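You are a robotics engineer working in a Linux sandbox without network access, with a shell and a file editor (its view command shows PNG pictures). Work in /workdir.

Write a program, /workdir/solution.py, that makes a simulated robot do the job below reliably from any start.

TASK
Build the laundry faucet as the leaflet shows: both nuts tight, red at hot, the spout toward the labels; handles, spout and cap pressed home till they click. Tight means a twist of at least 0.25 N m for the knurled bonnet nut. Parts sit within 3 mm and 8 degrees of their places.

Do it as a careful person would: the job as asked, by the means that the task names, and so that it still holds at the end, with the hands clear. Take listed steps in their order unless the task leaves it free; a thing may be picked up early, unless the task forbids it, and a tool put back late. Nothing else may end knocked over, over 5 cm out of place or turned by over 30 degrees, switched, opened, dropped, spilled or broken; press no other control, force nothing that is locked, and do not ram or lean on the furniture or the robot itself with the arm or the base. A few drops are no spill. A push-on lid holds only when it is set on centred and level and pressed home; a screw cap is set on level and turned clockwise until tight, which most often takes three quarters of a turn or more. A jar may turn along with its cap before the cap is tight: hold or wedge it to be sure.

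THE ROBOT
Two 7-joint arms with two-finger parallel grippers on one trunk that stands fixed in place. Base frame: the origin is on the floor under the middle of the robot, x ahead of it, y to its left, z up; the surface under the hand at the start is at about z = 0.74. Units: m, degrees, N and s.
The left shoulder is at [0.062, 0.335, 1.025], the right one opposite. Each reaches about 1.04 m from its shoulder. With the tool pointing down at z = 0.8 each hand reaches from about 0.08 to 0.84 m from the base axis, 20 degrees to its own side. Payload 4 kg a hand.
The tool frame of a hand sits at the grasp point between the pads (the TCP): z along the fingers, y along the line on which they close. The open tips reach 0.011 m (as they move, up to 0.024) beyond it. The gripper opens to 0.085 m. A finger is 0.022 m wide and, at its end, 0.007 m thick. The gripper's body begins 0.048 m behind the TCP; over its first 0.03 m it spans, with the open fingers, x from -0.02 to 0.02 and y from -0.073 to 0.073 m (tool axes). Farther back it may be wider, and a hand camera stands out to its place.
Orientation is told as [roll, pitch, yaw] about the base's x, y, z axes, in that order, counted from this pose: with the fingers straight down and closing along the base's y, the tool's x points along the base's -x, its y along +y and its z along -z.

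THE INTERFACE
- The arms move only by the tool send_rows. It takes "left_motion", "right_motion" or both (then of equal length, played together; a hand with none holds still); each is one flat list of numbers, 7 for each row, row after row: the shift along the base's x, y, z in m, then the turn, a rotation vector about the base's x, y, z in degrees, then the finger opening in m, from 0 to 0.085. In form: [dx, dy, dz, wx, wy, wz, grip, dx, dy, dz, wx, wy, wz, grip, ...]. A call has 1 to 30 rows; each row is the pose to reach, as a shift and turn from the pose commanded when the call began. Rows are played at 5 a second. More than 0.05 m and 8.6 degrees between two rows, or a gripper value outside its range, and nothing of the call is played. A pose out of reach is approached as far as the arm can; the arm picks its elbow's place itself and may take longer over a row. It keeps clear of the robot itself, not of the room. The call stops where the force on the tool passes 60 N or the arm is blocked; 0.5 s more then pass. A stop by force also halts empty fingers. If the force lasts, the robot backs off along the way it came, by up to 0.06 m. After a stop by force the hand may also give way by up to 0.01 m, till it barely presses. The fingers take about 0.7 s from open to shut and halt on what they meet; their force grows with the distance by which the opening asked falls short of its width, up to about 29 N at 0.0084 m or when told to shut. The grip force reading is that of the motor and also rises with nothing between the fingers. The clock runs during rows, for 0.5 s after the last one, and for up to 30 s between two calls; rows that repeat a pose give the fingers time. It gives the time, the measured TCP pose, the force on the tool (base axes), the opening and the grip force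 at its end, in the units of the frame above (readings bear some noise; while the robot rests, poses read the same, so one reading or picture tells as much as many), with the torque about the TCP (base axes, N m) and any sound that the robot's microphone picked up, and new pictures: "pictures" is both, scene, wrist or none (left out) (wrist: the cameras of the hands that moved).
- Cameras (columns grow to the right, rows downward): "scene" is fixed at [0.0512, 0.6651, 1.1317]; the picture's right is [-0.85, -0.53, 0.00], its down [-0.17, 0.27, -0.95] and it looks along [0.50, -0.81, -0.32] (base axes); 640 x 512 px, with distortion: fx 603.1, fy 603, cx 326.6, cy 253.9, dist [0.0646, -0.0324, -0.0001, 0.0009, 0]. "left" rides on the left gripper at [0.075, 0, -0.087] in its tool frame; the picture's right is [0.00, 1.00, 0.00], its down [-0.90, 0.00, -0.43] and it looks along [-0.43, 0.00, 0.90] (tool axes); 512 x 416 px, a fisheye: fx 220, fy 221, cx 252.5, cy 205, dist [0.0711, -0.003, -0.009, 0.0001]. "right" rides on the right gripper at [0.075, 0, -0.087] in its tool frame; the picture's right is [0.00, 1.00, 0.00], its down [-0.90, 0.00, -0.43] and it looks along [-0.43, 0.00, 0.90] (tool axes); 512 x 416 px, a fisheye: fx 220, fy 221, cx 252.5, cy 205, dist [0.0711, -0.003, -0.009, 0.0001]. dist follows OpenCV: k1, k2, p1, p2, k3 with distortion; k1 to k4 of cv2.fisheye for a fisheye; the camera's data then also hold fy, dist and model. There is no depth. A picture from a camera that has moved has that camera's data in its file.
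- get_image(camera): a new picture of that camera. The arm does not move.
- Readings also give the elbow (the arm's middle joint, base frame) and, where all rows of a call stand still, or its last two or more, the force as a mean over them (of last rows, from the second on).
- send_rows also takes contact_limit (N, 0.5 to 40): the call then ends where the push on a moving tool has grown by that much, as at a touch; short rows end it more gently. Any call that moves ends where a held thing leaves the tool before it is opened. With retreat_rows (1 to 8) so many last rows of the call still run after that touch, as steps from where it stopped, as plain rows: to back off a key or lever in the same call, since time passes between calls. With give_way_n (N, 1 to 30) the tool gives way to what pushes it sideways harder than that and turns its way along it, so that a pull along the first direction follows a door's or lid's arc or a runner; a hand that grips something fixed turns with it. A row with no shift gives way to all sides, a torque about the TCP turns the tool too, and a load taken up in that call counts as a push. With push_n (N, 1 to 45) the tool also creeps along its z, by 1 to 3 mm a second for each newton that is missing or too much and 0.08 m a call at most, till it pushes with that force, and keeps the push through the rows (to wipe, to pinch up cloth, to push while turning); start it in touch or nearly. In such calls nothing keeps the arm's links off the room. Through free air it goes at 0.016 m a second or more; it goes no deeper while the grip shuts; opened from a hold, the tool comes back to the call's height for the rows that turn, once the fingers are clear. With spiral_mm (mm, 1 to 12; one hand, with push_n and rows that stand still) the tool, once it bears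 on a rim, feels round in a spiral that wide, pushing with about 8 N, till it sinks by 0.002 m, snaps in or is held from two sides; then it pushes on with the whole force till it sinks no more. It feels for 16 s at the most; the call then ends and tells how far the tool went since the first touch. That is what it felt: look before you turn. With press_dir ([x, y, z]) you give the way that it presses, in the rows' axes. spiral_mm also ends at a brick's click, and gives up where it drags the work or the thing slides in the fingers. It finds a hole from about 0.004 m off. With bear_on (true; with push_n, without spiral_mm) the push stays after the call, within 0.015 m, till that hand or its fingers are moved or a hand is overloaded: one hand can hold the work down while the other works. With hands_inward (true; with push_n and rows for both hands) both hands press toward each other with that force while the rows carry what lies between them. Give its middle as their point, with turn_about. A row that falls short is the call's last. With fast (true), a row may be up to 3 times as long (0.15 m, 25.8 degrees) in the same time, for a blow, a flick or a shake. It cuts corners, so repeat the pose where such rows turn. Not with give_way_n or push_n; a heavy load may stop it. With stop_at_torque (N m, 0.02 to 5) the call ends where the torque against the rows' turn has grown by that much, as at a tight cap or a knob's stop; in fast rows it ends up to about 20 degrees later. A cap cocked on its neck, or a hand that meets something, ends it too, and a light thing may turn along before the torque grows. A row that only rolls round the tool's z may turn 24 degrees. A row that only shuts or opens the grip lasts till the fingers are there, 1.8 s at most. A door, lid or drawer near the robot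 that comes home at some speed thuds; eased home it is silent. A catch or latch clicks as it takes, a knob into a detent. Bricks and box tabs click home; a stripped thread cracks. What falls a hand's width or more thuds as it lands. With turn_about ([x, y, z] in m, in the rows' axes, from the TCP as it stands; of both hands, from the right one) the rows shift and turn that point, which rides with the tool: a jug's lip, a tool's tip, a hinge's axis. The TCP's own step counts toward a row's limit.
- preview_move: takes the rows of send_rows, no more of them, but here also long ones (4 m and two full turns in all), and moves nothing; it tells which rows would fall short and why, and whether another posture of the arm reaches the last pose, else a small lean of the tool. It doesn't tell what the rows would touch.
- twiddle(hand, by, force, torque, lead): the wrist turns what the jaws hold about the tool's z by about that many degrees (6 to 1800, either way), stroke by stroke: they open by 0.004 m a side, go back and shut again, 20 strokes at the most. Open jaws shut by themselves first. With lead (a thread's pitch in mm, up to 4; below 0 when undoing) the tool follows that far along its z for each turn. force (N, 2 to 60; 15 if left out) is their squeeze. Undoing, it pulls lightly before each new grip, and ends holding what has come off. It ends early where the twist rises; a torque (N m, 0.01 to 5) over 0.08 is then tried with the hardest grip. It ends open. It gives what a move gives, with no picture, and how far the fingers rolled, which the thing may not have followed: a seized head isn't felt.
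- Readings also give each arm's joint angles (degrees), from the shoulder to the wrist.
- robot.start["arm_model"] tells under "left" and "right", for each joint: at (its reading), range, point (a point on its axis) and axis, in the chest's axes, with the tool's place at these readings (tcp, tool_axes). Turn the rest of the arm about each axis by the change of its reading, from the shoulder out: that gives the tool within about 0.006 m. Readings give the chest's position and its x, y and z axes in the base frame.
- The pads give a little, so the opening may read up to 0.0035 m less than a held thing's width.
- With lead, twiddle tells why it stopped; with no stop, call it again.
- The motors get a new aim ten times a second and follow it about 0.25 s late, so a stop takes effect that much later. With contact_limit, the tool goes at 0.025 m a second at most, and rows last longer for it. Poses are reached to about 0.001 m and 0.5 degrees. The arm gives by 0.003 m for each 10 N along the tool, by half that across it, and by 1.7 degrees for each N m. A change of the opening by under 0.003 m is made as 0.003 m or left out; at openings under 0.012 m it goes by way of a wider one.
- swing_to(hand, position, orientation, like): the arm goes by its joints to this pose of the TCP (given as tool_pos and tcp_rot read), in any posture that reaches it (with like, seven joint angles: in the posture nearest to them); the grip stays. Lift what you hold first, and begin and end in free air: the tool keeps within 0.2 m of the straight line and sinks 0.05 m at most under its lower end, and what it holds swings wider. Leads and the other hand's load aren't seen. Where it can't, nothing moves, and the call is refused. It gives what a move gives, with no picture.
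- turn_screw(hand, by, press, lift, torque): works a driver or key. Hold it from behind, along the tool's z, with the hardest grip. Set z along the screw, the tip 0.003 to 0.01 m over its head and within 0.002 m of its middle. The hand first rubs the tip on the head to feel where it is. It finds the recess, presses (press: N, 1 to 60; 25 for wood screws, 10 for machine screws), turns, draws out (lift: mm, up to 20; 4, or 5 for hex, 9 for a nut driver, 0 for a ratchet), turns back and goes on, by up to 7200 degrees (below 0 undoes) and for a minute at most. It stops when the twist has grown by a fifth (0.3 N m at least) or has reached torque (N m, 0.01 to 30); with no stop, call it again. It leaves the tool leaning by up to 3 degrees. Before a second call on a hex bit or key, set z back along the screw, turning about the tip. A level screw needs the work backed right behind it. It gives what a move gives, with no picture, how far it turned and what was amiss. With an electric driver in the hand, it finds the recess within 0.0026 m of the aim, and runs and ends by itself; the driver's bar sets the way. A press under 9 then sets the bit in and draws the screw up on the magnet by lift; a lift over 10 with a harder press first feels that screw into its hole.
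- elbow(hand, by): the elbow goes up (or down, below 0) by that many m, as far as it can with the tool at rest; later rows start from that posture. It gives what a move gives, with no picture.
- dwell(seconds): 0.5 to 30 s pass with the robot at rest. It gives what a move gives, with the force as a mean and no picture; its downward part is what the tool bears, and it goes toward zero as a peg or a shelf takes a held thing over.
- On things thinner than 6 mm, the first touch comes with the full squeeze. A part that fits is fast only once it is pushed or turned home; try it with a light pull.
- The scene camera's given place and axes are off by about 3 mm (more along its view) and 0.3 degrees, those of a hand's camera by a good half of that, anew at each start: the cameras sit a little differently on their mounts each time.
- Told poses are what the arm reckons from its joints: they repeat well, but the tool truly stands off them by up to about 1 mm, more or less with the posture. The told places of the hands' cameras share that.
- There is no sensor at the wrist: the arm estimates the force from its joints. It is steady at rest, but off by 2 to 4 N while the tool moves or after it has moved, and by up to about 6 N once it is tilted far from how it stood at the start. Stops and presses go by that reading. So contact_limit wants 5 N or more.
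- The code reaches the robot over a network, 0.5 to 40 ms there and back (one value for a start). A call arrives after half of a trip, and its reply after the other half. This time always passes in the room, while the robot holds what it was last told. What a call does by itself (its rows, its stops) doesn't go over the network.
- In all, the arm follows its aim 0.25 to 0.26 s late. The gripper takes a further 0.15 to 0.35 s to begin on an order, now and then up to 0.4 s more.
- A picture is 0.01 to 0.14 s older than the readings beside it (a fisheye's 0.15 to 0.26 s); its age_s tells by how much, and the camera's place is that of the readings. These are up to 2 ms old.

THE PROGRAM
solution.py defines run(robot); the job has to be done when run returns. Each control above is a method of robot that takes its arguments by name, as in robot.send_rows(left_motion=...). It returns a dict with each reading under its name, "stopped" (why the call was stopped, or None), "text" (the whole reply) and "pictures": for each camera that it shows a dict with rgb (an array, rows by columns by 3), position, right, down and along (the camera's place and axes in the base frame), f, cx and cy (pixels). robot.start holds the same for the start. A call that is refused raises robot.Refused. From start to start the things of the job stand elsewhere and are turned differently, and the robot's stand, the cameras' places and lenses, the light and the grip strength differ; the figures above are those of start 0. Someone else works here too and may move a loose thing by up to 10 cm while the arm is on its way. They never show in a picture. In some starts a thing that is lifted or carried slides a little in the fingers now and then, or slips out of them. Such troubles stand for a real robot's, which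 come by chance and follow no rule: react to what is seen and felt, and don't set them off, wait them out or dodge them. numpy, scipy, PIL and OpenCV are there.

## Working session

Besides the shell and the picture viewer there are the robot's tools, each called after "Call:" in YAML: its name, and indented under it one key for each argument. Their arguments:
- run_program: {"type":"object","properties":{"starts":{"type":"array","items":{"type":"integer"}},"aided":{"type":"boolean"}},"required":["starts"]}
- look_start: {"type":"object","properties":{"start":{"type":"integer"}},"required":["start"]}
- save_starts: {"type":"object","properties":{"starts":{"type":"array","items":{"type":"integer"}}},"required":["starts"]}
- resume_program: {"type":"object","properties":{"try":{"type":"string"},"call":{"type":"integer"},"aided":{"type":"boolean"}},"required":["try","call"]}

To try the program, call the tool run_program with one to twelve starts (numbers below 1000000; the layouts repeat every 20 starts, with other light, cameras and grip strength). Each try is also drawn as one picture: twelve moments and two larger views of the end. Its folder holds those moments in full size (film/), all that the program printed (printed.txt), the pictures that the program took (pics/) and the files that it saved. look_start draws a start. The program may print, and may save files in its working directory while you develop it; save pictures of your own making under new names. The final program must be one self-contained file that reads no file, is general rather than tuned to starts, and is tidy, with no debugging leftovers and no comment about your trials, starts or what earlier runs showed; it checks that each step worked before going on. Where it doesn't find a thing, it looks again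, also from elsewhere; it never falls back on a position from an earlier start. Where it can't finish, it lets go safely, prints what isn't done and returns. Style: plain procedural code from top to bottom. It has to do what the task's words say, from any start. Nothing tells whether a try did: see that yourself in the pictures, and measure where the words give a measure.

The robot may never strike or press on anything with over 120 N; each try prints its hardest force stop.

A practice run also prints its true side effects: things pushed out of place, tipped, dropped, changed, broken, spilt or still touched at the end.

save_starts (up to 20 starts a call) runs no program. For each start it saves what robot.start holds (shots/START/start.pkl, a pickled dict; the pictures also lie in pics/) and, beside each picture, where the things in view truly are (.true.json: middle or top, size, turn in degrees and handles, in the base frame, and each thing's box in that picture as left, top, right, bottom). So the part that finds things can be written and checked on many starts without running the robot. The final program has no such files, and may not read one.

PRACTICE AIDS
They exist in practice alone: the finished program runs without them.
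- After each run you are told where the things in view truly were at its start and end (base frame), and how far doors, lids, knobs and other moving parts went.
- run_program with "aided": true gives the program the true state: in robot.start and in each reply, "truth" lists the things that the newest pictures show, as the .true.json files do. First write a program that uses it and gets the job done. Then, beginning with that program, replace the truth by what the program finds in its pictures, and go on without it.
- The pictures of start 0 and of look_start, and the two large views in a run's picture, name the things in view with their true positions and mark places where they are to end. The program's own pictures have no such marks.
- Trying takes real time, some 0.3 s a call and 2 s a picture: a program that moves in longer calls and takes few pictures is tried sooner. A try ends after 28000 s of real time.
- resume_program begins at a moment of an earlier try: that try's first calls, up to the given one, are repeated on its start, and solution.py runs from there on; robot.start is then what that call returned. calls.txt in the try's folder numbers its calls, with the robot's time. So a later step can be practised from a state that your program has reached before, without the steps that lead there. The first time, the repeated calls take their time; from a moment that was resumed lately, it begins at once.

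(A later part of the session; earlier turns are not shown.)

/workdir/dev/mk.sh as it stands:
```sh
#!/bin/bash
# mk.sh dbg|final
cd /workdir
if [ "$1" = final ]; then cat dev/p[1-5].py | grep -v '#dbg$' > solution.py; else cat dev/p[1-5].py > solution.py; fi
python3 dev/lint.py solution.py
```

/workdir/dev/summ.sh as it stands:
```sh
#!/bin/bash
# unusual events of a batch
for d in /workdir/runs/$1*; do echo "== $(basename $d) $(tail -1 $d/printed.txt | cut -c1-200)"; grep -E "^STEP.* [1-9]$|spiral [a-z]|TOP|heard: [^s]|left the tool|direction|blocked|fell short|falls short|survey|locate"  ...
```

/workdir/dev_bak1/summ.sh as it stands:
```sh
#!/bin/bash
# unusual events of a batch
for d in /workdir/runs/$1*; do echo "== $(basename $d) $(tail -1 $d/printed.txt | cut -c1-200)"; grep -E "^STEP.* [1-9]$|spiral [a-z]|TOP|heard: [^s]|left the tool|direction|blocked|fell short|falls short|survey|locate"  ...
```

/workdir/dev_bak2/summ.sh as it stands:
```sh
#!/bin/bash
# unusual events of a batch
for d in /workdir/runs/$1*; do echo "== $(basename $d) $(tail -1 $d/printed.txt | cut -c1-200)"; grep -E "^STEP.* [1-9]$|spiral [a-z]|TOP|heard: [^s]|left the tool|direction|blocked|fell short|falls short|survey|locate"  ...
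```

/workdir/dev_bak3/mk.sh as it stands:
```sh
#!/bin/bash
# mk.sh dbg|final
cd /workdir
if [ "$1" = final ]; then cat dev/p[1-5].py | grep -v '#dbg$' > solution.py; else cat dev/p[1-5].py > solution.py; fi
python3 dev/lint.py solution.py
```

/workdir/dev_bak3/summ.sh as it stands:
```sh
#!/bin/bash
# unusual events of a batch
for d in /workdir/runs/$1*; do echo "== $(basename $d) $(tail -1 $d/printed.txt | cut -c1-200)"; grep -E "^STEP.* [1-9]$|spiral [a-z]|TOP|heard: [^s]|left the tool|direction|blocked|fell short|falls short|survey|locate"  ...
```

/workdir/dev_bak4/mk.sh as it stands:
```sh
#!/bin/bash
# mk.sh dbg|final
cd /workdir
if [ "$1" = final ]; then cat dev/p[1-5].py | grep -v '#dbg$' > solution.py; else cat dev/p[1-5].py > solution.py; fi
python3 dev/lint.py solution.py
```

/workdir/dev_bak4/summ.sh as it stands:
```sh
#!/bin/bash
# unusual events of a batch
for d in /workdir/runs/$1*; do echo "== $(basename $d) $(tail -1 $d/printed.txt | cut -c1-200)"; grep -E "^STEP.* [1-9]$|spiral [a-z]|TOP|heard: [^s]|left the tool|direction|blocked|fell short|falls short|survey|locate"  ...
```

```bash
cd /workdir; dev/summ.sh 044; grep -h -E "out of reach|blocked" runs/044_*/log.txt | sed -E 's/ e \[[^]]*\]//; s/F \[[^]]*\]//; s/  +/ /g' | cut -c1-260 | head; for d in runs/044_*; do echo -n "$(basename $d) snaps $(grep -c 'heard: snap' $d/log.txt) torque $(grep -c 'rose to the torque' $d/log.txt); "; done
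```

```text
== 044_start1100 The faucet is built.
 locate| seat survey| 2 TOP seat 0.2| 2 TOP seat -0.0| TOP cartridge -0.0| TOP cartridge -0.1| 2 TOP cartridge -0.2| collar survey| FOOT after spiral handle 0.828| FOOT after spiral red plug 0.849| 2 TOP red plug -0.2| 2 TOP blue plug -0.4| direction 1.0 0.45| direction 1.5 0.46| direction 0.5 0.38| FOOT after spiral float 0.8626| FOOT after spiral cap 0.8619|
== 044_start1101 The faucet is built.
 locate| seat survey| 4 TOP seat -0.2| 2 TOP cartridge -0.6| TOP cartridge -0.5| TOP cartridge -0.4| t363.9 [490.9 216.1 889.4] LEFT|STEP nut cold 1| nut survey| collar survey| FOOT after spiral red plug 0.8518| TOP red plug 1.0| TOP red plug 0.9| 2 TOP blue plug 1.0| direction 0.0 0.4| direction 0.5 0.36| direction 0.0 0.5| FOOT after spiral float 0.8628| FOOT after spiral cap 0.864|
== 044_start1102 The faucet is built.
 locate| seat survey| TOP seat -0.5| TOP seat -0.6| TOP seat -0.5| TOP seat -0.7| TOP cartridge -0.6| TOP cartridge -0.7| 2 TOP cartridge -0.8| collar survey| 2 TOP red plug 0.2| TOP blue plug -0.2| TOP blue plug -0.1| FOOT after spiral spout 0.7935| direction 0.0 0.22| direction 0.5 0.21| direction 0.0 0.3|
== 044_start1103 The faucet is built.
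 locate| seat survey| 4 TOP seat 0.1| 2 TOP cartridge -0.0| 2 TOP cartridge -0.1| t186.7 heard: thud|STEP nut hot 1| nut survey| collar survey| FOOT after spiral red plug 0.8491| 2 TOP red plug -0.2| 2 TOP blue plug -0.4| 2 direction 0.0 0.29| direction 0.5 0.34|
== 044_start1104 The faucet is built.
 locate| seat survey| 2 TOP seat -0.1| 2 TOP seat -0.0| 2 TOP cartridge -0.5| FOOT after spiral cartridge 0.8008| TOP cartridge -0.4| TOP cartridge -0.5| t200.7 [430.6 322.6 875.7] LEFT|STEP nut hot 1| nut survey| collar survey|STEP handle hot 1| handle survey| FOOT after spiral red plug 0.8489| 2 TOP red plug -0.3| FOOT after spiral blue plug 0.8488| 2 TOP blue plug -0.3| 2 direction -4.5 0.43| direction 0.5 0.46| direction 0.5 0.48| FOOT after spiral float 0.8624|
== 044_start1105 The faucet is built.
 locate| seat survey| FOOT after spiral seat 0.809| 2 TOP seat -0.4| 2 TOP seat -0.2| TOP cartridge -0.3| TOP cartridge -0.4| 2 TOP cartridge -0.5| collar survey| 2 TOP red plug -0.5| 2 TOP blue plug -0.5| direction 0.5 0.33| direction 0.5 0.35| direction 0.5 0.39| FOOT after spiral float 0.8621|
== 044_start1106 The faucet is built.
 locate| seat survey| TOP seat -0.3| TOP seat -0.4| 2 TOP seat -0.3| 2 TOP cartridge -0.4| TOP cartridge -0.6| TOP cartridge -0.5| collar survey| 2 TOP red plug 0.1| 2 TOP blue plug 0.2| direction 1.0 0.3| direction 1.0 0.21| direction 1.5 0.3| FOOT after spiral float 0.8623|
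== 044_start1107 The faucet is built.
 locate| seat survey| 2 TOP seat -0.3| 2 TOP seat -0.2| TOP cartridge -0.4| TOP cartridge -0.1| TOP cartridge -0.2| TOP cartridge -0.5| collar survey| FOOT after spiral red plug 0.8487| TOP red plug -0.3| TOP red plug -0.2| 2 TOP blue plug -0.2| direction 0.0 0.57| direction -0.5 0.6| direction 0.0 0.51|
== 044_start1108 The faucet is built.
 4 locate| seat survey| 2 TOP seat -0.3| TOP seat -0.1| TOP seat -0.2| FOOT after spiral cartridge 0.7997| TOP cartridge -0.5| 2 TOP cartridge -0.6| TOP cartridge -0.7| collar survey| FOOT after spiral red plug 0.8486| 2 TOP red plug -0.5| TOP blue plug -0.4| TOP blue plug -0.3| direction -3.5 0.56| direction -3.5 0.6| direction -0.5 0.5| direction -0.5 0.51| FOOT after spiral float 0.8623| FOOT after spiral cap 0.8633|
== 044_start1109 The faucet is built.
 locate| seat survey| 2 TOP seat -0.0| 2 TOP seat 0.1| TOP cartridge -0.1| TOP cartridge -0.2| FOOT after spiral cartridge 0.8002| TOP cartridge -0.1| TOP cartridge -0.2| collar survey| TOP red plug -0.5| TOP red plug -0.6| 2 TOP blue plug -0.6| FOOT after spiral spout 0.7962| direction -5.0 0.53| direction -5.0 0.52| direction -0.5 0.49| direction -1.0 0.52|
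== 044_start1110 The faucet is built.
 locate| seat survey| 3 TOP seat -0.4| TOP seat -0.5| 2 TOP cartridge -0.8| FOOT after spiral cartridge 0.8008| TOP cartridge -0.8| TOP cartridge -0.4| collar survey| FOOT after spiral red plug 0.8491| 2 TOP red plug 0.1| FOOT after spiral blue plug 0.8489| 2 TOP blue plug 0.2| direction -1.5 0.4| direction -1.5 0.36| direction -1.5 0.35| FOOT after spiral float 0.8625|
== 044_start1111 The faucet is built.
 locate| seat survey| 4 TOP seat -0.4| FOOT after spiral cartridge 0.8006| TOP cartridge -0.5| TOP cartridge -0.6| FOOT after spiral cartridge 0.8002| TOP cartridge -0.4| TOP cartridge -0.7| collar survey| FOOT after spiral handle 0.8284| 2 TOP red plug 0.0| 2 TOP blue plug 0.2| direction -0.5 0.5| 2 direction -0.5 0.41| FOOT after spiral float 0.8622|
 t14.3 r [665.7 67.8 854.9] [0.5, -0.4, -33.7] w 0.0851 0.1 right hand out of reach, approached as far as the arm can: row 8 (row 8: joint 4 at its end (1 is at the shoulder); short by 0.008 m and 4.0 degrees) right joints allow a turn about the tool's z of: [
044_start1100 snaps 4 torque 2; 044_start1101 snaps 4 torque 2; 044_start1102 snaps 4 torque 2; 044_start1103 snaps 4 torque 2; 044_start1104 snaps 4 torque 2; 044_start1105 snaps 4 torque 2; 044_start1106 snaps 4 torque 2; 044_start1107 snaps 4 torque 2; 044_start1108 snaps 4 torque 2; 044_start1109 snaps 4 torque 2; 044_start1110 snaps 4 torque 2; 044_start1111 snaps 4 torque 2; 
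```

View /workdir/runs/044_start1108/film.png

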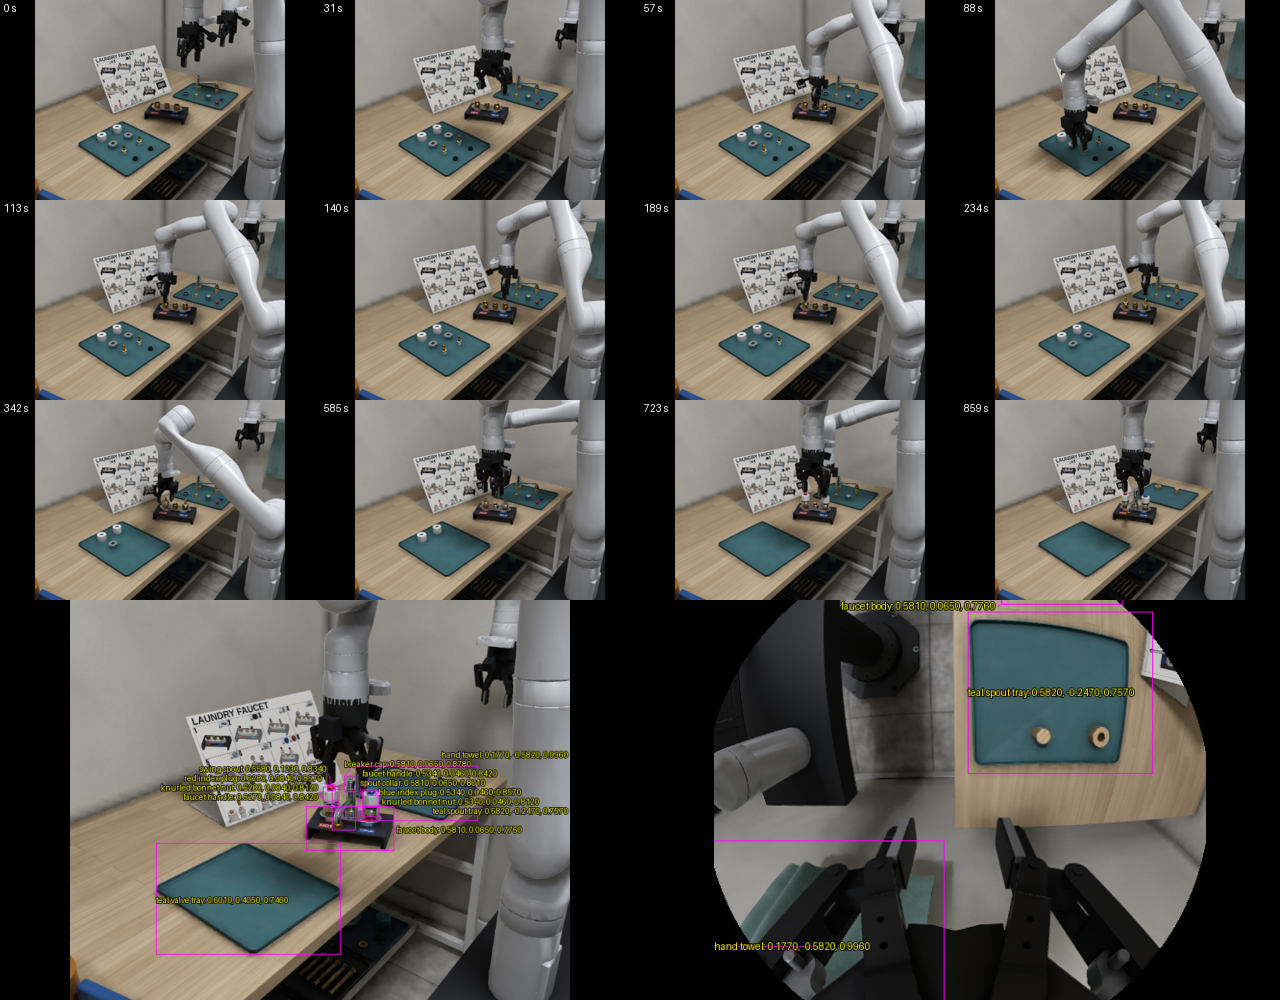

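```bash
cd /workdir; rm -rf dev_bak5; cp -r dev dev_bak5; rm -f dev/p5.py; dev/mk.sh final; grep -n -i -E "DEV\b|resumed|note\(|log\(|pickle|open\(|truth|trial|\btag\b|#dbg|start[0-9]|import " solution.py; python3 -m pyflakes solution.py 2>&1 | head; python3 -c "import ast;ast.parse(open('solution.py').read())"; grep -n "#" solution.py | cut -c1-170; cp solution.py dev/final_v2.py
```

```text
unused top: []
1209 lines; long: []
2:import cv2
3:import numpy as np
4:from scipy.ndimage import gaussian_filter1d
5:from scipy.optimize import least_squares
6:from scipy.spatial.transform import Rotation
372:        slopes = np.diff(np.log(strip + 20), axis=1)
python3.13: No module named pyflakes
8:# ---------------------------------------------------------------- dimensions (m)
23:# Per part: its hand and height; the level and radii of the rims that show from above; how far over its foot
24:# the finger tips grip it, and its width there; the height of its foot once it has entered its place, where the hand
25:# can lower it no more, and when home; the radius and height of the rim that marks its place; the force (N)
26:# with which it is pressed while held.
44:# Per part that can be stood up again: the hand's yaw for it, and its lean before and after (the right arm leans
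45:# only toward the trunk, which keeps its elbow off the wall); how long and how wide the part looks when it lies.
99:# ---------------------------------------------------------------- cameras
209:# ---------------------------------------------------------------- the faucet body
312:# ---------------------------------------------------------------- the loose parts
450:# ---------------------------------------------------------------- moving the arms
618:# ---------------------------------------------------------------- finding things
715:# ---------------------------------------------------------------- picking up
812:# ---------------------------------------------------------------- standing up a part that has fallen
902:# ---------------------------------------------------------------- fitting
```

Call:
run_program:
  starts: [1112,1113,1114,1115,1116,1117,1118,1119,1120,1121,1122,1123]

```text
start 1112: the program ran to its end; ended at 808 s after 438 calls; force stops 0; side effects: none; picture: runs/045_start1112/film.png
truly, at the start (base frame, m): faucet body middle [0.58, 0.052, 0.776], turned 177.0 degrees; rubber valve seat middle [0.481, 0.381, 0.748], turned -89.0 degrees; valve cartridge middle [0.546, 0.382, 0.764], turned -89.0 degrees; red index plug middle [0.497, -0.17, 0.752], turned -93.0 degrees; rubber valve seat middle [0.482, 0.296, 0.748], turned -89.0 degrees; valve cartridge middle [0.547, 0.297, 0.764], turned -89.0 degrees; blue index plug middle [0.494, -0.229, 0.752], turned -93.0 degrees; spout collar middle [0.701, -0.189, 0.753], turned -93.0 degrees; breaker float middle [0.631, -0.186, 0.755], turned -93.0 degrees; knurled bonnet nut middle [0.614, 0.383, 0.752], turned -89.0 degrees; faucet handle middle [0.689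, 0.383, 0.758], turned -89.0 degrees; knurled bonnet nut middle [0.615, 0.298, 0.752], turned -89.0 degrees; faucet handle middle [0.69, 0.298, 0.758], turned -89.0 degrees; swing spout middle [0.624, -0.315, 0.786], turned -93.0 degrees; breaker cap middle [0.561, -0.197, 0.76], turned -93.0 degrees; teal spout tray middle [0.599, -0.244, 0.757], turned -93.0 degrees
truly, at the end (base frame, m): faucet body middle [0.573, 0.047, 0.776], turned 177.0 degrees; red index plug middle [0.624, 0.044, 0.857], turned 174.0 degrees; blue index plug middle [0.523, 0.049, 0.857], turned 174.0 degrees; spout collar middle [0.573, 0.046, 0.801], turned 175.0 degrees; breaker float middle [0.573, 0.046, 0.874], turned 175.0 degrees; knurled bonnet nut middle [0.624, 0.044, 0.812], turned -31.0 degrees; faucet handle middle [0.624, 0.045, 0.842], turned -3.0 degrees; knurled bonnet nut middle [0.523, 0.049, 0.812], turned -24.0 degrees; faucet handle middle [0.523, 0.049, 0.842], turned -2.0 degrees; swing spout middle [0.576, 0.109, 0.834], turned 177.0 degrees; breaker cap middle [0.573, 0.047, 0.878], turned 169.0 degrees; teal valve tray middle [0.587, 0.347, 0.746], turned -89.0 degrees; teal spout tray middle [0.598, -0.244, 0.757], turned -93.0 degrees; hand towel middle [0.177, -0.632, 0.996], its own corners [[0.358, -0.622, 0.824], [0.008, -0.627, 0.824], [0.0, -0.653, 0.852], [0.343, -0.647, 0.852]], 7% lying open
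The faucet is built.

start 1113: the program ran to its end; ended at 810 s after 433 calls; force stops 0; side effects: none; picture: runs/045_start1113/film.png
truly, at the start (base frame, m): faucet body middle [0.595, -0.057, 0.776], turned 87.0 degrees; rubber valve seat middle [0.476, 0.31, 0.748], turned -90.0 degrees; valve cartridge middle [0.541, 0.309, 0.764], turned -90.0 degrees; red index plug middle [0.477, -0.327, 0.752], turned -82.0 degrees; rubber valve seat middle [0.475, 0.225, 0.748], turned -90.0 degrees; valve cartridge middle [0.54, 0.224, 0.764], turned -90.0 degrees; blue index plug middle [0.486, -0.386, 0.752], turned -82.0 degrees; spout collar middle [0.682, -0.307, 0.753], turned -82.0 degrees; breaker float middle [0.612, -0.317, 0.755], turned -82.0 degrees; knurled bonnet nut middle [0.609, 0.309, 0.752], turned -90.0 degrees; faucet handle middle [0.684, 0.309, 0.758], turned -90.0 degrees; knurled bonnet nut middle [0.608, 0.224, 0.752], turned -90.0 degrees; faucet handle middle [0.683, 0.224, 0.758], turned -90.0 degrees; swing spout middle [0.629, -0.446, 0.786], turned -82.0 degrees; breaker cap middle [0.545, -0.342, 0.76], turned -82.0 degrees; teal spout tray middle [0.591, -0.381, 0.757], turned -82.0 degrees
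truly, at the end (base frame, m): faucet body middle [0.586, -0.048, 0.776], turned 88.0 degrees; red index plug middle [0.585, -0.099, 0.857], turned -82.0 degrees; blue index plug middle [0.588, 0.003, 0.857], turned -83.0 degrees; spout collar middle [0.587, -0.049, 0.801], turned -83.0 degrees; knurled bonnet nut middle [0.585, -0.099, 0.812], turned -124.0 degrees; faucet handle middle [0.585, -0.099, 0.842], turned -92.0 degrees; knurled bonnet nut middle [0.588, 0.002, 0.812], turned -120.0 degrees; faucet handle middle [0.588, 0.002, 0.842], turned -92.0 degrees; swing spout middle [0.648, -0.052, 0.834], turned 87.0 degrees; breaker cap middle [0.586, -0.048, 0.878], turned -81.0 degrees; teal valve tray middle [0.581, 0.274, 0.746], turned -90.0 degrees; teal spout tray middle [0.591, -0.381, 0.757], turned -82.0 degrees
The faucet is built.

start 1114: the program ran to its end; ended at 781 s after 430 calls; force stops 0; side effects: none; picture: runs/045_start1114/film.png
truly, at the start (base frame, m): faucet body middle [0.521, -0.016, 0.776], turned 104.0 degrees; rubber valve seat middle [0.433, 0.299, 0.748], turned -94.0 degrees; valve cartridge middle [0.498, 0.295, 0.764], turned -94.0 degrees; red index plug middle [0.438, -0.253, 0.752], turned -82.0 degrees; rubber valve seat middle [0.427, 0.215, 0.748], turned -94.0 degrees; valve cartridge middle [0.492, 0.21, 0.764], turned -94.0 degrees; blue index plug middle [0.446, -0.312, 0.752], turned -82.0 degrees; spout collar middle [0.643, -0.235, 0.753], turned -82.0 degrees; breaker float middle [0.573, -0.244, 0.755], turned -82.0 degrees; knurled bonnet nut middle [0.566, 0.29, 0.752], turned -94.0 degrees; faucet handle middle [0.641, 0.284, 0.758], turned -94.0 degrees; knurled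 bonnet nut middle [0.56, 0.205, 0.752], turned -94.0 degrees; faucet handle middle [0.635, 0.2, 0.758], turned -94.0 degrees; swing spout middle [0.589, -0.373, 0.786], turned -82.0 degrees; breaker cap middle [0.506, -0.269, 0.76], turned -82.0 degrees; teal spout tray middle [0.552, -0.308, 0.757], turned -82.0 degrees
truly, at the end (base frame, m): faucet body middle [0.521, -0.016, 0.776], turned 104.0 degrees; red index plug middle [0.534, -0.065, 0.857], turned -69.0 degrees; blue index plug middle [0.51, 0.033, 0.857], turned -69.0 degrees; spout collar middle [0.522, -0.016, 0.801], turned -69.0 degrees; knurled bonnet nut middle [0.509, 0.033, 0.812], turned -100.0 degrees; faucet handle middle [0.51, 0.033, 0.842], turned -85.0 degrees; knurled bonnet nut middle [0.533, -0.065, 0.812], turned -110.0 degrees; faucet handle middle [0.534, -0.065, 0.842], turned -81.0 degrees; swing spout middle [0.582, -0.002, 0.834], turned 103.0 degrees; breaker cap middle [0.521, -0.016, 0.878], turned -68.0 degrees; teal spout tray middle [0.551, -0.308, 0.757], turned -82.0 degrees; teal valve tray middle [0.535, 0.257, 0.746], turned -94.0 degrees; hand towel middle [0.127, -0.682, 0.996], its own corners [[0.308, -0.672, 0.824], [-0.042, -0.677, 0.824], [-0.05, -0.703, 0.852], [0.293, -0.697, 0.852]], 7% lying open
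The faucet is built.

start 1115: the program ran to its end; ended at 817 s after 436 calls; force stops 0; side effects: none; picture: runs/045_start1115/film.png
truly, at the start (base frame, m): faucet body middle [0.492, -0.082, 0.776], turned -16.0 degrees; rubber valve seat middle [0.441, 0.184, 0.748], turned -84.0 degrees; valve cartridge middle [0.505, 0.191, 0.764], turned -84.0 degrees; red index plug middle [0.463, -0.283, 0.752], turned -94.0 degrees; rubber valve seat middle [0.45, 0.099, 0.748], turned -84.0 degrees; valve cartridge middle [0.514, 0.106, 0.764], turned -84.0 degrees; blue index plug middle [0.459, -0.343, 0.752], turned -94.0 degrees; spout collar middle [0.667, -0.307, 0.753], turned -94.0 degrees; breaker float middle [0.597, -0.302, 0.755], turned -94.0 degrees; knurled bonnet nut middle [0.573, 0.198, 0.752], turned -84.0 degrees; faucet handle middle [0.647, 0.206, 0.758], turned -84.0 degrees; knurled bonnet nut middle [0.582, 0.113, 0.752], turned -84.0 degrees; faucet handle middle [0.656, 0.121, 0.758], turned -84.0 degrees; swing spout middle [0.586, -0.432, 0.786], turned -94.0 degrees; breaker cap middle [0.526, -0.312, 0.76], turned -94.0 degrees; teal valve tray middle [0.549, 0.16, 0.746], turned -84.0 degrees
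truly, at the end (base frame, m): faucet body middle [0.492, -0.082, 0.776], turned -16.0 degrees; red index plug middle [0.443, -0.068, 0.857], turned 141.0 degrees; blue index plug middle [0.541, -0.096, 0.857], turned 154.0 degrees; spout collar middle [0.492, -0.082, 0.801], turned 160.0 degrees; breaker float middle [0.492, -0.082, 0.874], turned 159.0 degrees; knurled bonnet nut middle [0.443, -0.068, 0.812], turned -25.0 degrees; faucet handle middle [0.443, -0.068, 0.842], turned -9.0 degrees; knurled bonnet nut middle [0.541, -0.096, 0.812], turned -31.0 degrees; faucet handle middle [0.541, -0.096, 0.842], turned -7.0 degrees; swing spout middle [0.472, -0.141, 0.834], turned -19.0 degrees; breaker cap middle [0.492, -0.082, 0.878], turned 155.0 degrees; teal spout tray middle [0.562, -0.359, 0.757], turned -94.0 degrees; teal valve tray middle [0.549, 0.16, 0.746], turned -84.0 degrees; blue tape gun middle [0.561, 0.594, 0.769], turned 10.0 degrees
The faucet is built.

start 1116: the program ran to its end; ended at 814 s after 448 calls; force stops 0; side effects: none; picture: runs/045_start1116/film.png
truly, at the start (base frame, m): faucet body middle [0.623, -0.052, 0.776], turned -97.0 degrees; rubber valve seat middle [0.465, 0.315, 0.748], turned -95.0 degrees; valve cartridge middle [0.53, 0.309, 0.764], turned -95.0 degrees; red index plug middle [0.438, -0.293, 0.752], turned -87.0 degrees; rubber valve seat middle [0.457, 0.231, 0.748], turned -95.0 degrees; valve cartridge middle [0.522, 0.225, 0.764], turned -95.0 degrees; blue index plug middle [0.441, -0.353, 0.752], turned -87.0 degrees; spout collar middle [0.643, -0.293, 0.753], turned -87.0 degrees; breaker float middle [0.573, -0.296, 0.755], turned -87.0 degrees; knurled bonnet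 nut middle [0.598, 0.303, 0.752], turned -95.0 degrees; faucet handle middle [0.672, 0.296, 0.758], turned -95.0 degrees; knurled bonnet nut middle [0.59, 0.218, 0.752], turned -95.0 degrees; faucet handle middle [0.665, 0.211, 0.758], turned -95.0 degrees; swing spout middle [0.578, -0.426, 0.786], turned -87.0 degrees; breaker cap middle [0.504, -0.315, 0.76], turned -87.0 degrees; teal valve tray middle [0.567, 0.271, 0.746], turned -95.0 degrees
truly, at the end (base frame, m): faucet body middle [0.601, -0.035, 0.776], turned -93.0 degrees; red index plug middle [0.605, 0.016, 0.857], turned -90.0 degrees; blue index plug middle [0.599, -0.085, 0.857], turned -90.0 degrees; spout collar middle [0.602, -0.035, 0.801], turned -91.0 degrees; knurled bonnet nut middle [0.604, 0.016, 0.812], turned -119.0 degrees; faucet handle middle [0.604, 0.015, 0.842], turned -99.0 degrees; knurled bonnet nut middle [0.598, -0.086, 0.812], turned 170.0 degrees; faucet handle middle [0.599, -0.086, 0.842], turned -98.0 degrees; swing spout middle [0.539, -0.032, 0.834], turned -93.0 degrees; breaker cap middle [0.601, -0.035, 0.878], turned -91.0 degrees; teal spout tray middle [0.546, -0.357, 0.757], turned -87.0 degrees; teal valve tray middle [0.567, 0.271, 0.746], turned -95.0 degrees
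The faucet is built.

start 1117: the program ran to its end; ended at 801 s after 420 calls; force stops 0; side effects: none; picture: runs/045_start1117/film.png
truly, at the start (base frame, m): faucet body middle [0.434, -0.066, 0.776], turned -21.0 degrees; rubber valve seat middle [0.377, 0.266, 0.748], turned -86.0 degrees; valve cartridge middle [0.442, 0.27, 0.764], turned -86.0 degrees; red index plug middle [0.38, -0.301, 0.752], turned -77.0 degrees; rubber valve seat middle [0.383, 0.181, 0.748], turned -86.0 degrees; valve cartridge middle [0.448, 0.186, 0.764], turned -86.0 degrees; blue index plug middle [0.393, -0.36, 0.752], turned -77.0 degrees; spout collar middle [0.582, -0.265, 0.753], turned -77.0 degrees; breaker float middle [0.513, -0.281, 0.755], turned -77.0 degrees; knurled bonnet nut middle [0.51, 0.276, 0.752], turned -86.0 degrees; faucet handle middle [0.584, 0.281, 0.758], turned -86.0 degrees; knurled bonnet nut middle [0.516, 0.191, 0.752], turned -86.0 degrees; faucet handle middle [0.591, 0.196, 0.758], turned -86.0 degrees; swing spout middle [0.54, -0.408, 0.786], turned -77.0 degrees; breaker cap middle [0.449, -0.311, 0.76], turned -77.0 degrees; teal spout tray middle [0.497, -0.346, 0.757], turned -77.0 degrees
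truly, at the end (base frame, m): faucet body middle [0.434, -0.066, 0.776], turned -21.0 degrees; red index plug middle [0.386, -0.048, 0.857], turned 172.0 degrees; blue index plug middle [0.482, -0.084, 0.857], turned 173.0 degrees; spout collar middle [0.434, -0.066, 0.801], turned 173.0 degrees; breaker float middle [0.434, -0.066, 0.874], turned 172.0 degrees; knurled bonnet nut middle [0.387, -0.048, 0.812], turned -39.0 degrees; faucet handle middle [0.387, -0.048, 0.842], turned -16.0 degrees; knurled bonnet nut middle [0.482, -0.084, 0.812], turned -37.0 degrees; faucet handle middle [0.482, -0.084, 0.842], turned -16.0 degrees; swing spout middle [0.411, -0.123, 0.834], turned -22.0 degrees; breaker cap middle [0.434, -0.066, 0.878], turned 172.0 degrees; teal spout tray middle [0.496, -0.346, 0.757], turned -77.0 degrees; teal valve tray middle [0.484, 0.239, 0.746], turned -86.0 degrees
The faucet is built.

start 1118: the program ran to its end; ended at 842 s after 467 calls; force stops 0; side effects: none; picture: runs/045_start1118/film.png
truly, at the start (base frame, m): faucet body middle [0.553, -0.066, 0.776], turned 69.0 degrees; rubber valve seat middle [0.501, 0.281, 0.748], turned -94.0 degrees; valve cartridge middle [0.566, 0.276, 0.764], turned -94.0 degrees; red index plug middle [0.479, -0.26, 0.752], turned -90.0 degrees; rubber valve seat middle [0.495, 0.196, 0.748], turned -94.0 degrees; valve cartridge middle [0.56, 0.191, 0.764], turned -94.0 degrees; blue index plug middle [0.479, -0.32, 0.752], turned -90.0 degrees; spout collar middle [0.684, -0.271, 0.753], turned -90.0 degrees; breaker float middle [0.614, -0.271, 0.755], turned -90.0 degrees; knurled bonnet nut middle [0.634, 0.271, 0.752], turned -94.0 degrees; faucet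 handle middle [0.709, 0.265, 0.758], turned -94.0 degrees; knurled bonnet nut middle [0.627, 0.186, 0.752], turned -94.0 degrees; faucet handle middle [0.702, 0.181, 0.758], turned -94.0 degrees; swing spout middle [0.611, -0.401, 0.786], turned -90.0 degrees; breaker cap middle [0.544, -0.285, 0.76], turned -90.0 degrees; teal spout tray middle [0.584, -0.331, 0.757], turned -90.0 degrees
truly, at the end (base frame, m): faucet body middle [0.552, -0.065, 0.776], turned 70.0 degrees; red index plug middle [0.535, -0.112, 0.857], turned -110.0 degrees; spout collar middle [0.552, -0.065, 0.801], turned -65.0 degrees; knurled bonnet nut middle [0.534, -0.113, 0.812], turned -147.0 degrees; faucet handle middle [0.535, -0.112, 0.842], turned -114.0 degrees; knurled bonnet nut middle [0.569, -0.017, 0.812], turned -166.0 degrees; faucet handle middle [0.569, -0.017, 0.842], turned -120.0 degrees; swing spout middle [0.61, -0.086, 0.834], turned 70.0 degrees; breaker cap middle [0.552, -0.065, 0.878], turned -111.0 degrees; teal spout tray middle [0.583, -0.331, 0.757], turned -90.0 degrees; teal valve tray middle [0.603, 0.238, 0.746], turned -94.0 degrees
The faucet is built.

start 1119: the program ran to its end; ended at 765 s after 416 calls; force stops 0; side effects: none; picture: runs/045_start1119/film.png
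truly, at the start (base frame, m): faucet body middle [0.482, -0.049, 0.776], turned -108.0 degrees; rubber valve seat middle [0.383, 0.242, 0.748], turned -88.0 degrees; valve cartridge middle [0.448, 0.244, 0.764], turned -88.0 degrees; red index plug middle [0.38, -0.247, 0.752], turned -94.0 degrees; rubber valve seat middle [0.385, 0.157, 0.748], turned -88.0 degrees; valve cartridge middle [0.45, 0.159, 0.764], turned -88.0 degrees; blue index plug middle [0.376, -0.307, 0.752], turned -94.0 degrees; spout collar middle [0.584, -0.273, 0.753], turned -94.0 degrees; breaker float middle [0.514, -0.268, 0.755], turned -94.0 degrees; knurled bonnet nut middle [0.516, 0.246, 0.752], turned -88.0 degrees; faucet handle middle [0.591, 0.248, 0.758], turned -88.0 degrees; knurled bonnet nut middle [0.518, 0.161, 0.752], turned -88.0 degrees; faucet handle middle [0.593, 0.163, 0.758], turned -88.0 degrees; swing spout middle [0.502, -0.397, 0.786], turned -94.0 degrees; breaker cap middle [0.443, -0.277, 0.76], turned -94.0 degrees; teal spout tray middle [0.48, -0.325, 0.757], turned -94.0 degrees
truly, at the end (base frame, m): faucet body middle [0.482, -0.049, 0.776], turned -108.0 degrees; red index plug middle [0.498, -0.001, 0.857], turned -112.0 degrees; blue index plug middle [0.466, -0.098, 0.857], turned -114.0 degrees; spout collar middle [0.482, -0.05, 0.801], turned -113.0 degrees; breaker float middle [0.482, -0.049, 0.874], turned -113.0 degrees; knurled bonnet nut middle [0.497, -0.001, 0.812], turned -133.0 degrees; faucet handle middle [0.498, -0.001, 0.842], turned -106.0 degrees; knurled bonnet nut middle [0.466, -0.098, 0.812], turned -138.0 degrees; faucet handle middle [0.467, -0.097, 0.842], turned -105.0 degrees; swing spout middle [0.423, -0.031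, 0.834], turned -107.0 degrees; breaker cap middle [0.482, -0.049, 0.878], turned -114.0 degrees; teal spout tray middle [0.479, -0.325, 0.757], turned -95.0 degrees; teal valve tray middle [0.489, 0.21, 0.746], turned -88.0 degrees; blue tape gun middle [0.511, 0.644, 0.769], turned 10.0 degrees
The faucet is built.

start 1120: the program ran to its end; ended at 808 s after 417 calls; force stops 0; side effects: none; picture: runs/045_start1120/film.png
truly, at the start (base frame, m): faucet body middle [0.465, -0.07, 0.776], turned 20.0 degrees; rubber valve seat middle [0.351, 0.24, 0.748], turned -93.0 degrees; valve cartridge middle [0.416, 0.236, 0.764], turned -93.0 degrees; red index plug middle [0.351, -0.34, 0.752], turned -83.0 degrees; rubber valve seat middle [0.346, 0.155, 0.748], turned -93.0 degrees; valve cartridge middle [0.411, 0.151, 0.764], turned -93.0 degrees; blue index plug middle [0.358, -0.4, 0.752], turned -83.0 degrees; spout collar middle [0.556, -0.326, 0.753], turned -83.0 degrees; breaker float middle [0.486, -0.334, 0.755], turned -83.0 degrees; knurled bonnet nut middle [0.484, 0.232, 0.752], turned -93.0 degrees; faucet handle middle [0.559, 0.227, 0.758], turned -93.0 degrees; knurled bonnet nut middle [0.479, 0.147, 0.752], turned -93.0 degrees; faucet handle middle [0.554, 0.142, 0.758], turned -93.0 degrees; swing spout middle [0.499, -0.464, 0.786], turned -83.0 degrees; breaker cap middle [0.419, -0.357, 0.76], turned -83.0 degrees; teal spout tray middle [0.464, -0.397, 0.757], turned -83.0 degrees
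truly, at the end (base frame, m): faucet body middle [0.465, -0.07, 0.776], turned 20.0 degrees; red index plug middle [0.417, -0.089, 0.857], turned -153.0 degrees; blue index plug middle [0.512, -0.052, 0.857], turned -152.0 degrees; spout collar middle [0.464, -0.07, 0.801], turned -153.0 degrees; breaker float middle [0.464, -0.07, 0.874], turned -150.0 degrees; knurled bonnet nut middle [0.417, -0.088, 0.812], turned -7.0 degrees; faucet handle middle [0.417, -0.088, 0.842], turned 16.0 degrees; knurled bonnet nut middle [0.512, -0.052, 0.812], turned -56.0 degrees; faucet handle middle [0.512, -0.052, 0.842], turned 15.0 degrees; swing spout middle [0.485, -0.129, 0.834], turned 19.0 degrees; breaker cap middle [0.465, -0.07, 0.878], turned -148.0 degrees; teal spout tray middle [0.463, -0.397, 0.757], turned -83.0 degrees; teal valve tray middle [0.454, 0.198, 0.746], turned -93.0 degrees
The faucet is built.

start 1121: the program ran to its end; ended at 819 s after 437 calls; force stops 0; side effects: none; picture: runs/045_start1121/film.png
truly, at the start (base frame, m): faucet body middle [0.424, -0.089, 0.776], turned 1.0 degrees; rubber valve seat middle [0.357, 0.219, 0.748], turned -91.0 degrees; valve cartridge middle [0.422, 0.218, 0.764], turned -91.0 degrees; red index plug middle [0.358, -0.311, 0.752], turned -101.0 degrees; rubber valve seat middle [0.355, 0.134, 0.748], turned -91.0 degrees; valve cartridge middle [0.42, 0.133, 0.764], turned -91.0 degrees; blue index plug middle [0.347, -0.37, 0.752], turned -101.0 degrees; spout collar middle [0.558, -0.359, 0.753], turned -101.0 degrees; breaker float middle [0.489, -0.346, 0.755], turned -101.0 degrees; knurled bonnet nut middle [0.49, 0.216, 0.752], turned -91.0 degrees; faucet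 handle middle [0.565, 0.215, 0.758], turned -91.0 degrees; knurled bonnet nut middle [0.488, 0.131, 0.752], turned -91.0 degrees; faucet handle middle [0.563, 0.13, 0.758], turned -91.0 degrees; swing spout middle [0.463, -0.473, 0.786], turned -101.0 degrees; breaker cap middle [0.417, -0.347, 0.76], turned -101.0 degrees; teal valve tray middle [0.461, 0.182, 0.746], turned -91.0 degrees
truly, at the end (base frame, m): faucet body middle [0.424, -0.088, 0.776], turned 0.0 degrees; red index plug middle [0.374, -0.088, 0.857], turned 170.0 degrees; blue index plug middle [0.475, -0.088, 0.857], turned 171.0 degrees; spout collar middle [0.424, -0.088, 0.801], turned 169.0 degrees; breaker float middle [0.424, -0.089, 0.874], turned 169.0 degrees; knurled bonnet nut middle [0.373, -0.089, 0.812], turned -20.0 degrees; faucet handle middle [0.475, -0.087, 0.842], turned 0.0 degrees; knurled bonnet nut middle [0.475, -0.088, 0.812], turned -23.0 degrees; faucet handle middle [0.374, -0.088, 0.842], turned -1.0 degrees; swing spout middle [0.425, -0.15, 0.834], turned 1.0 degrees; breaker cap middle [0.424, -0.088, 0.878], turned 169.0 degrees; teal spout tray middle [0.448, -0.399, 0.757], turned -101.0 degrees; teal valve tray middle [0.461, 0.182, 0.746], turned -91.0 degrees; faucet leaflet middle [0.766, -0.189, 0.873], turned -90.0 degrees
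The faucet is built.

start 1122: the program ran to its end; ended at 791 s after 424 calls; force stops 0; side effects: none; picture: runs/045_start1122/film.png
truly, at the start (base frame, m): faucet body middle [0.593, 0.005, 0.776], turned 88.0 degrees; rubber valve seat middle [0.439, 0.35, 0.748], turned -94.0 degrees; valve cartridge middle [0.504, 0.346, 0.764], turned -94.0 degrees; red index plug middle [0.462, -0.179, 0.752], turned -95.0 degrees; rubber valve seat middle [0.434, 0.265, 0.748], turned -94.0 degrees; valve cartridge middle [0.499, 0.261, 0.764], turned -94.0 degrees; blue index plug middle [0.457, -0.239, 0.752], turned -95.0 degrees; spout collar middle [0.665, -0.206, 0.753], turned -95.0 degrees; breaker float middle [0.595, -0.2, 0.755], turned -95.0 degrees; knurled bonnet nut middle [0.572, 0.341, 0.752], turned -94.0 degrees; faucet handle middle [0.647, 0.337, 0.758], turned -94.0 degrees; knurled bonnet nut middle [0.567, 0.256, 0.752], turned -94.0 degrees; faucet handle middle [0.642, 0.252, 0.758], turned -94.0 degrees; swing spout middle [0.583, -0.33, 0.786], turned -95.0 degrees; breaker cap middle [0.524, -0.209, 0.76], turned -95.0 degrees; teal spout tray middle [0.561, -0.258, 0.757], turned -95.0 degrees
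truly, at the end (base frame, m): faucet body middle [0.592, 0.005, 0.776], turned 89.0 degrees; red index plug middle [0.592, -0.046, 0.857], turned -97.0 degrees; blue index plug middle [0.594, 0.056, 0.857], turned -96.0 degrees; spout collar middle [0.593, 0.005, 0.801], turned -96.0 degrees; knurled bonnet nut middle [0.591, -0.046, 0.812], turned -114.0 degrees; faucet handle middle [0.592, -0.046, 0.842], turned -95.0 degrees; knurled bonnet nut middle [0.593, 0.056, 0.812], turned -126.0 degrees; faucet handle middle [0.594, 0.056, 0.842], turned -96.0 degrees; swing spout middle [0.654, 0.003, 0.834], turned 88.0 degrees; breaker cap middle [0.592, 0.005, 0.878], turned -96.0 degrees; teal valve tray middle [0.542, 0.308, 0.746], turned -94.0 degrees; teal spout tray middle [0.56, -0.258, 0.757], turned -95.0 degrees; hand towel middle [0.127, -0.632, 0.996], its own corners [[0.308, -0.622, 0.824], [-0.042, -0.627, 0.824], [-0.05, -0.653, 0.852], [0.293, -0.646, 0.852]], 7% lying open
The faucet is built.

start 1123: the program ran to its end; ended at 792 s after 415 calls; force stops 0; side effects: none; picture: runs/045_start1123/film.png
truly, at the start (base frame, m): faucet body middle [0.554, -0.082, 0.776], turned 82.0 degrees; rubber valve seat middle [0.461, 0.32, 0.748], turned -93.0 degrees; valve cartridge middle [0.526, 0.317, 0.764], turned -93.0 degrees; red index plug middle [0.433, -0.326, 0.752], turned -83.0 degrees; rubber valve seat middle [0.457, 0.236, 0.748], turned -93.0 degrees; valve cartridge middle [0.522, 0.232, 0.764], turned -93.0 degrees; blue index plug middle [0.44, -0.386, 0.752], turned -83.0 degrees; spout collar middle [0.638, -0.312, 0.753], turned -83.0 degrees; breaker float middle [0.568, -0.32, 0.755], turned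 -83.0 degrees; knurled bonnet nut middle [0.594, 0.313, 0.752], turned -93.0 degrees; faucet handle middle [0.669, 0.309, 0.758], turned -93.0 degrees; knurled bonnet nut middle [0.59, 0.228, 0.752], turned -93.0 degrees; faucet handle middle [0.664, 0.224, 0.758], turned -93.0 degrees; swing spout middle [0.582, -0.449, 0.786], turned -83.0 degrees; breaker cap middle [0.501, -0.343, 0.76], turned -83.0 degrees; teal valve tray middle [0.564, 0.28, 0.746], turned -93.0 degrees
truly, at the end (base frame, m): faucet body middle [0.554, -0.082, 0.776], turned 82.0 degrees; red index plug middle [0.547, -0.132, 0.857], turned -91.0 degrees; blue index plug middle [0.562, -0.032, 0.857], turned -91.0 degrees; spout collar middle [0.555, -0.082, 0.801], turned -91.0 degrees; knurled bonnet nut middle [0.548, -0.133, 0.812], turned 156.0 degrees; faucet handle middle [0.547, -0.133, 0.842], turned -101.0 degrees; knurled bonnet nut middle [0.561, -0.032, 0.812], turned -135.0 degrees; faucet handle middle [0.562, -0.032, 0.842], turned -101.0 degrees; swing spout middle [0.616, -0.093, 0.834], turned 81.0 degrees; breaker cap middle [0.554, -0.082, 0.878], turned -91.0 degrees; teal spout tray middle [0.545, -0.383, 0.757], turned -83.0 degrees; teal valve tray middle [0.564, 0.28, 0.746], turned -93.0 degrees
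The faucet is built.
```

```bash
cd /workdir; ls runs/045_start1118 runs/045_start1118/film; ls runs/045_start1118/pics | tail -12; for d in runs/045_*; do echo "$(basename $d) twiddles: $(grep twiddle $d/calls.txt | awk '{printf "%s@%s ", $1, $2}')"; done; awk '{print $4}' runs/045_start1118/calls.txt | sort | uniq -c; head -3 runs/045_start1118/calls.txt
```

```text
runs/045_start1118:
calls.txt
film
film.png
pics
printed.txt
solution.py

runs/045_start1118/film:
00_0s.png
01_25s.png
02_51s.png
03_74s.png
04_97s.png
05_123s.png
06_148s.png
07_190s.png
08_358s.png
09_557s.png
10_687s.png
11_842s.png
483_right.json
483_right.png
486_right.json
486_right.png
490_right.json
490_right.png
496_right.json
496_right.png
499_right.json
499_right.png
507_right.json
507_right.png
045_start1112 twiddles: 178@297.1 179@362.0 220@470.3 221@525.1 
045_start1113 twiddles: 178@285.2 179@356.4 180@369.1 215@470.4 216@537.8 
045_start1114 twiddles: 164@262.6 165@330.7 195@428.9 196@495.6 
045_start1115 twiddles: 166@274.0 167@329.2 199@430.2 200@496.0 
045_start1116 twiddles: 195@309.9 196@379.1 227@477.3 228@546.9 
045_start1117 twiddles: 165@274.0 166@329.4 200@435.0 201@491.0 
045_start1118 twiddles: 170@270.3 171@338.1 203@433.9 204@502.4 
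045_start1119 twiddles: 163@259.7 164@327.7 195@424.9 196@495.4 
045_start1120 twiddles: 165@290.9 166@347.0 198@451.9 199@507.5 
045_start1121 twiddles: 175@291.0 176@346.1 207@447.4 208@503.2 
045_start1122 twiddles: 167@273.6 168@341.7 207@446.0 208@513.2 
045_start1123 twiddles: 168@278.6 169@349.8 200@448.3 201@525.0 
    102 get_image
    354 send_rows
      7 swing_to
      4 twiddle
1 3.1 s swing_to
2 6.4 s swing_to
3 8.9 s send_rows
```

View /workdir/runs/045_start1118/film.png

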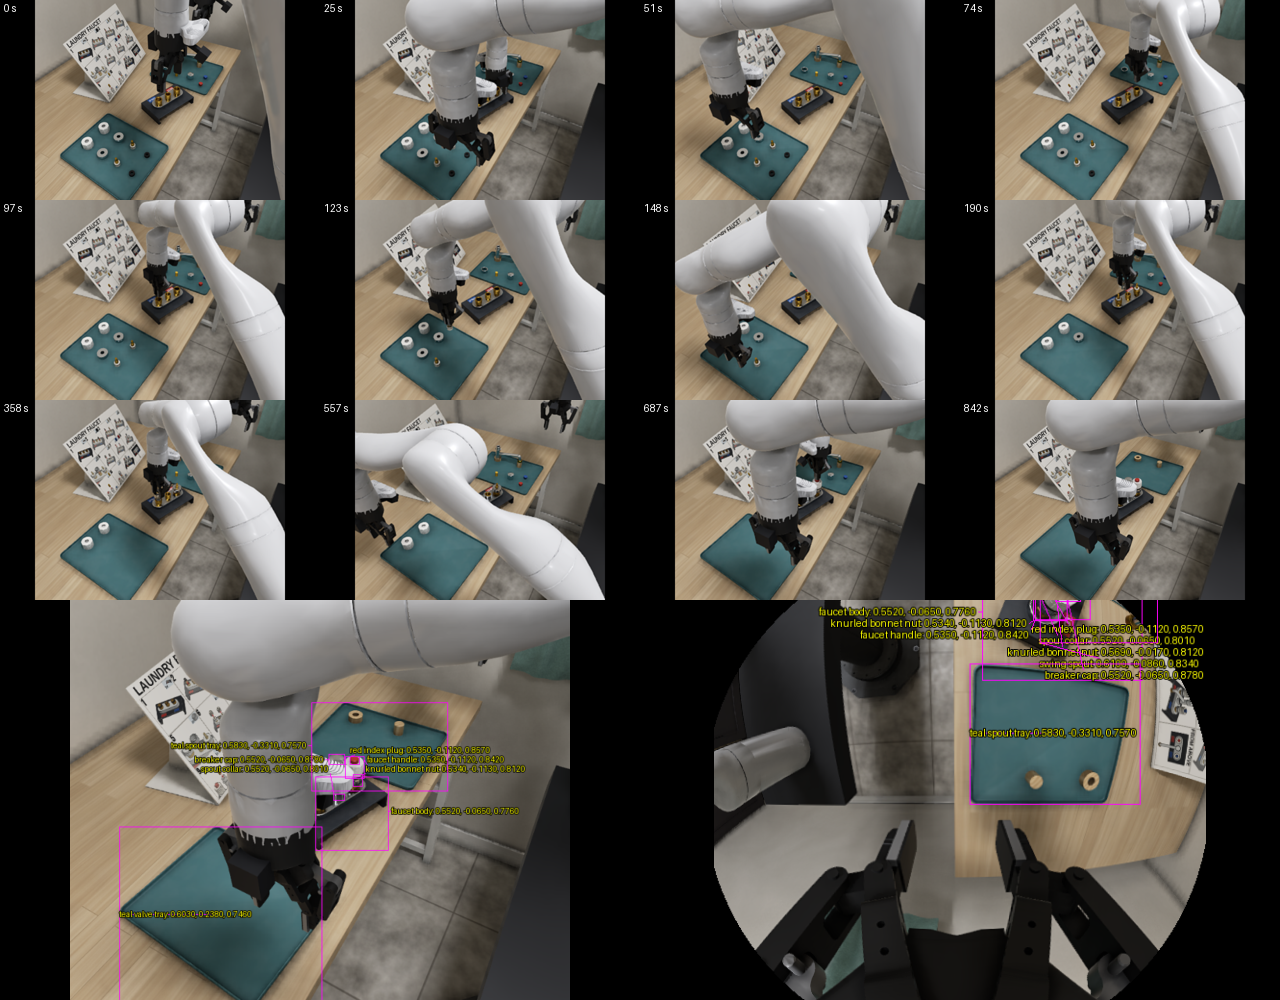

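```bash
cd /workdir; python3 - <<'E'
import glob,cv2,numpy as np
ims=[]
for d in sorted(glob.glob('runs/045_*')):
    f=sorted(glob.glob(d+'/pics/*_right.png'))[-1]
    im=cv2.imread(f)[10:310,106:406].copy()
    cv2.putText(im,d[-4:],(5,20),0,0.7,(0,255,255),2); ims.append(im)
cv2.imwrite('dev/o.png',np.vstack([np.hstack(ims[i:i+4]) for i in (0,4,8)]))
E
```

```text
(no output)
```

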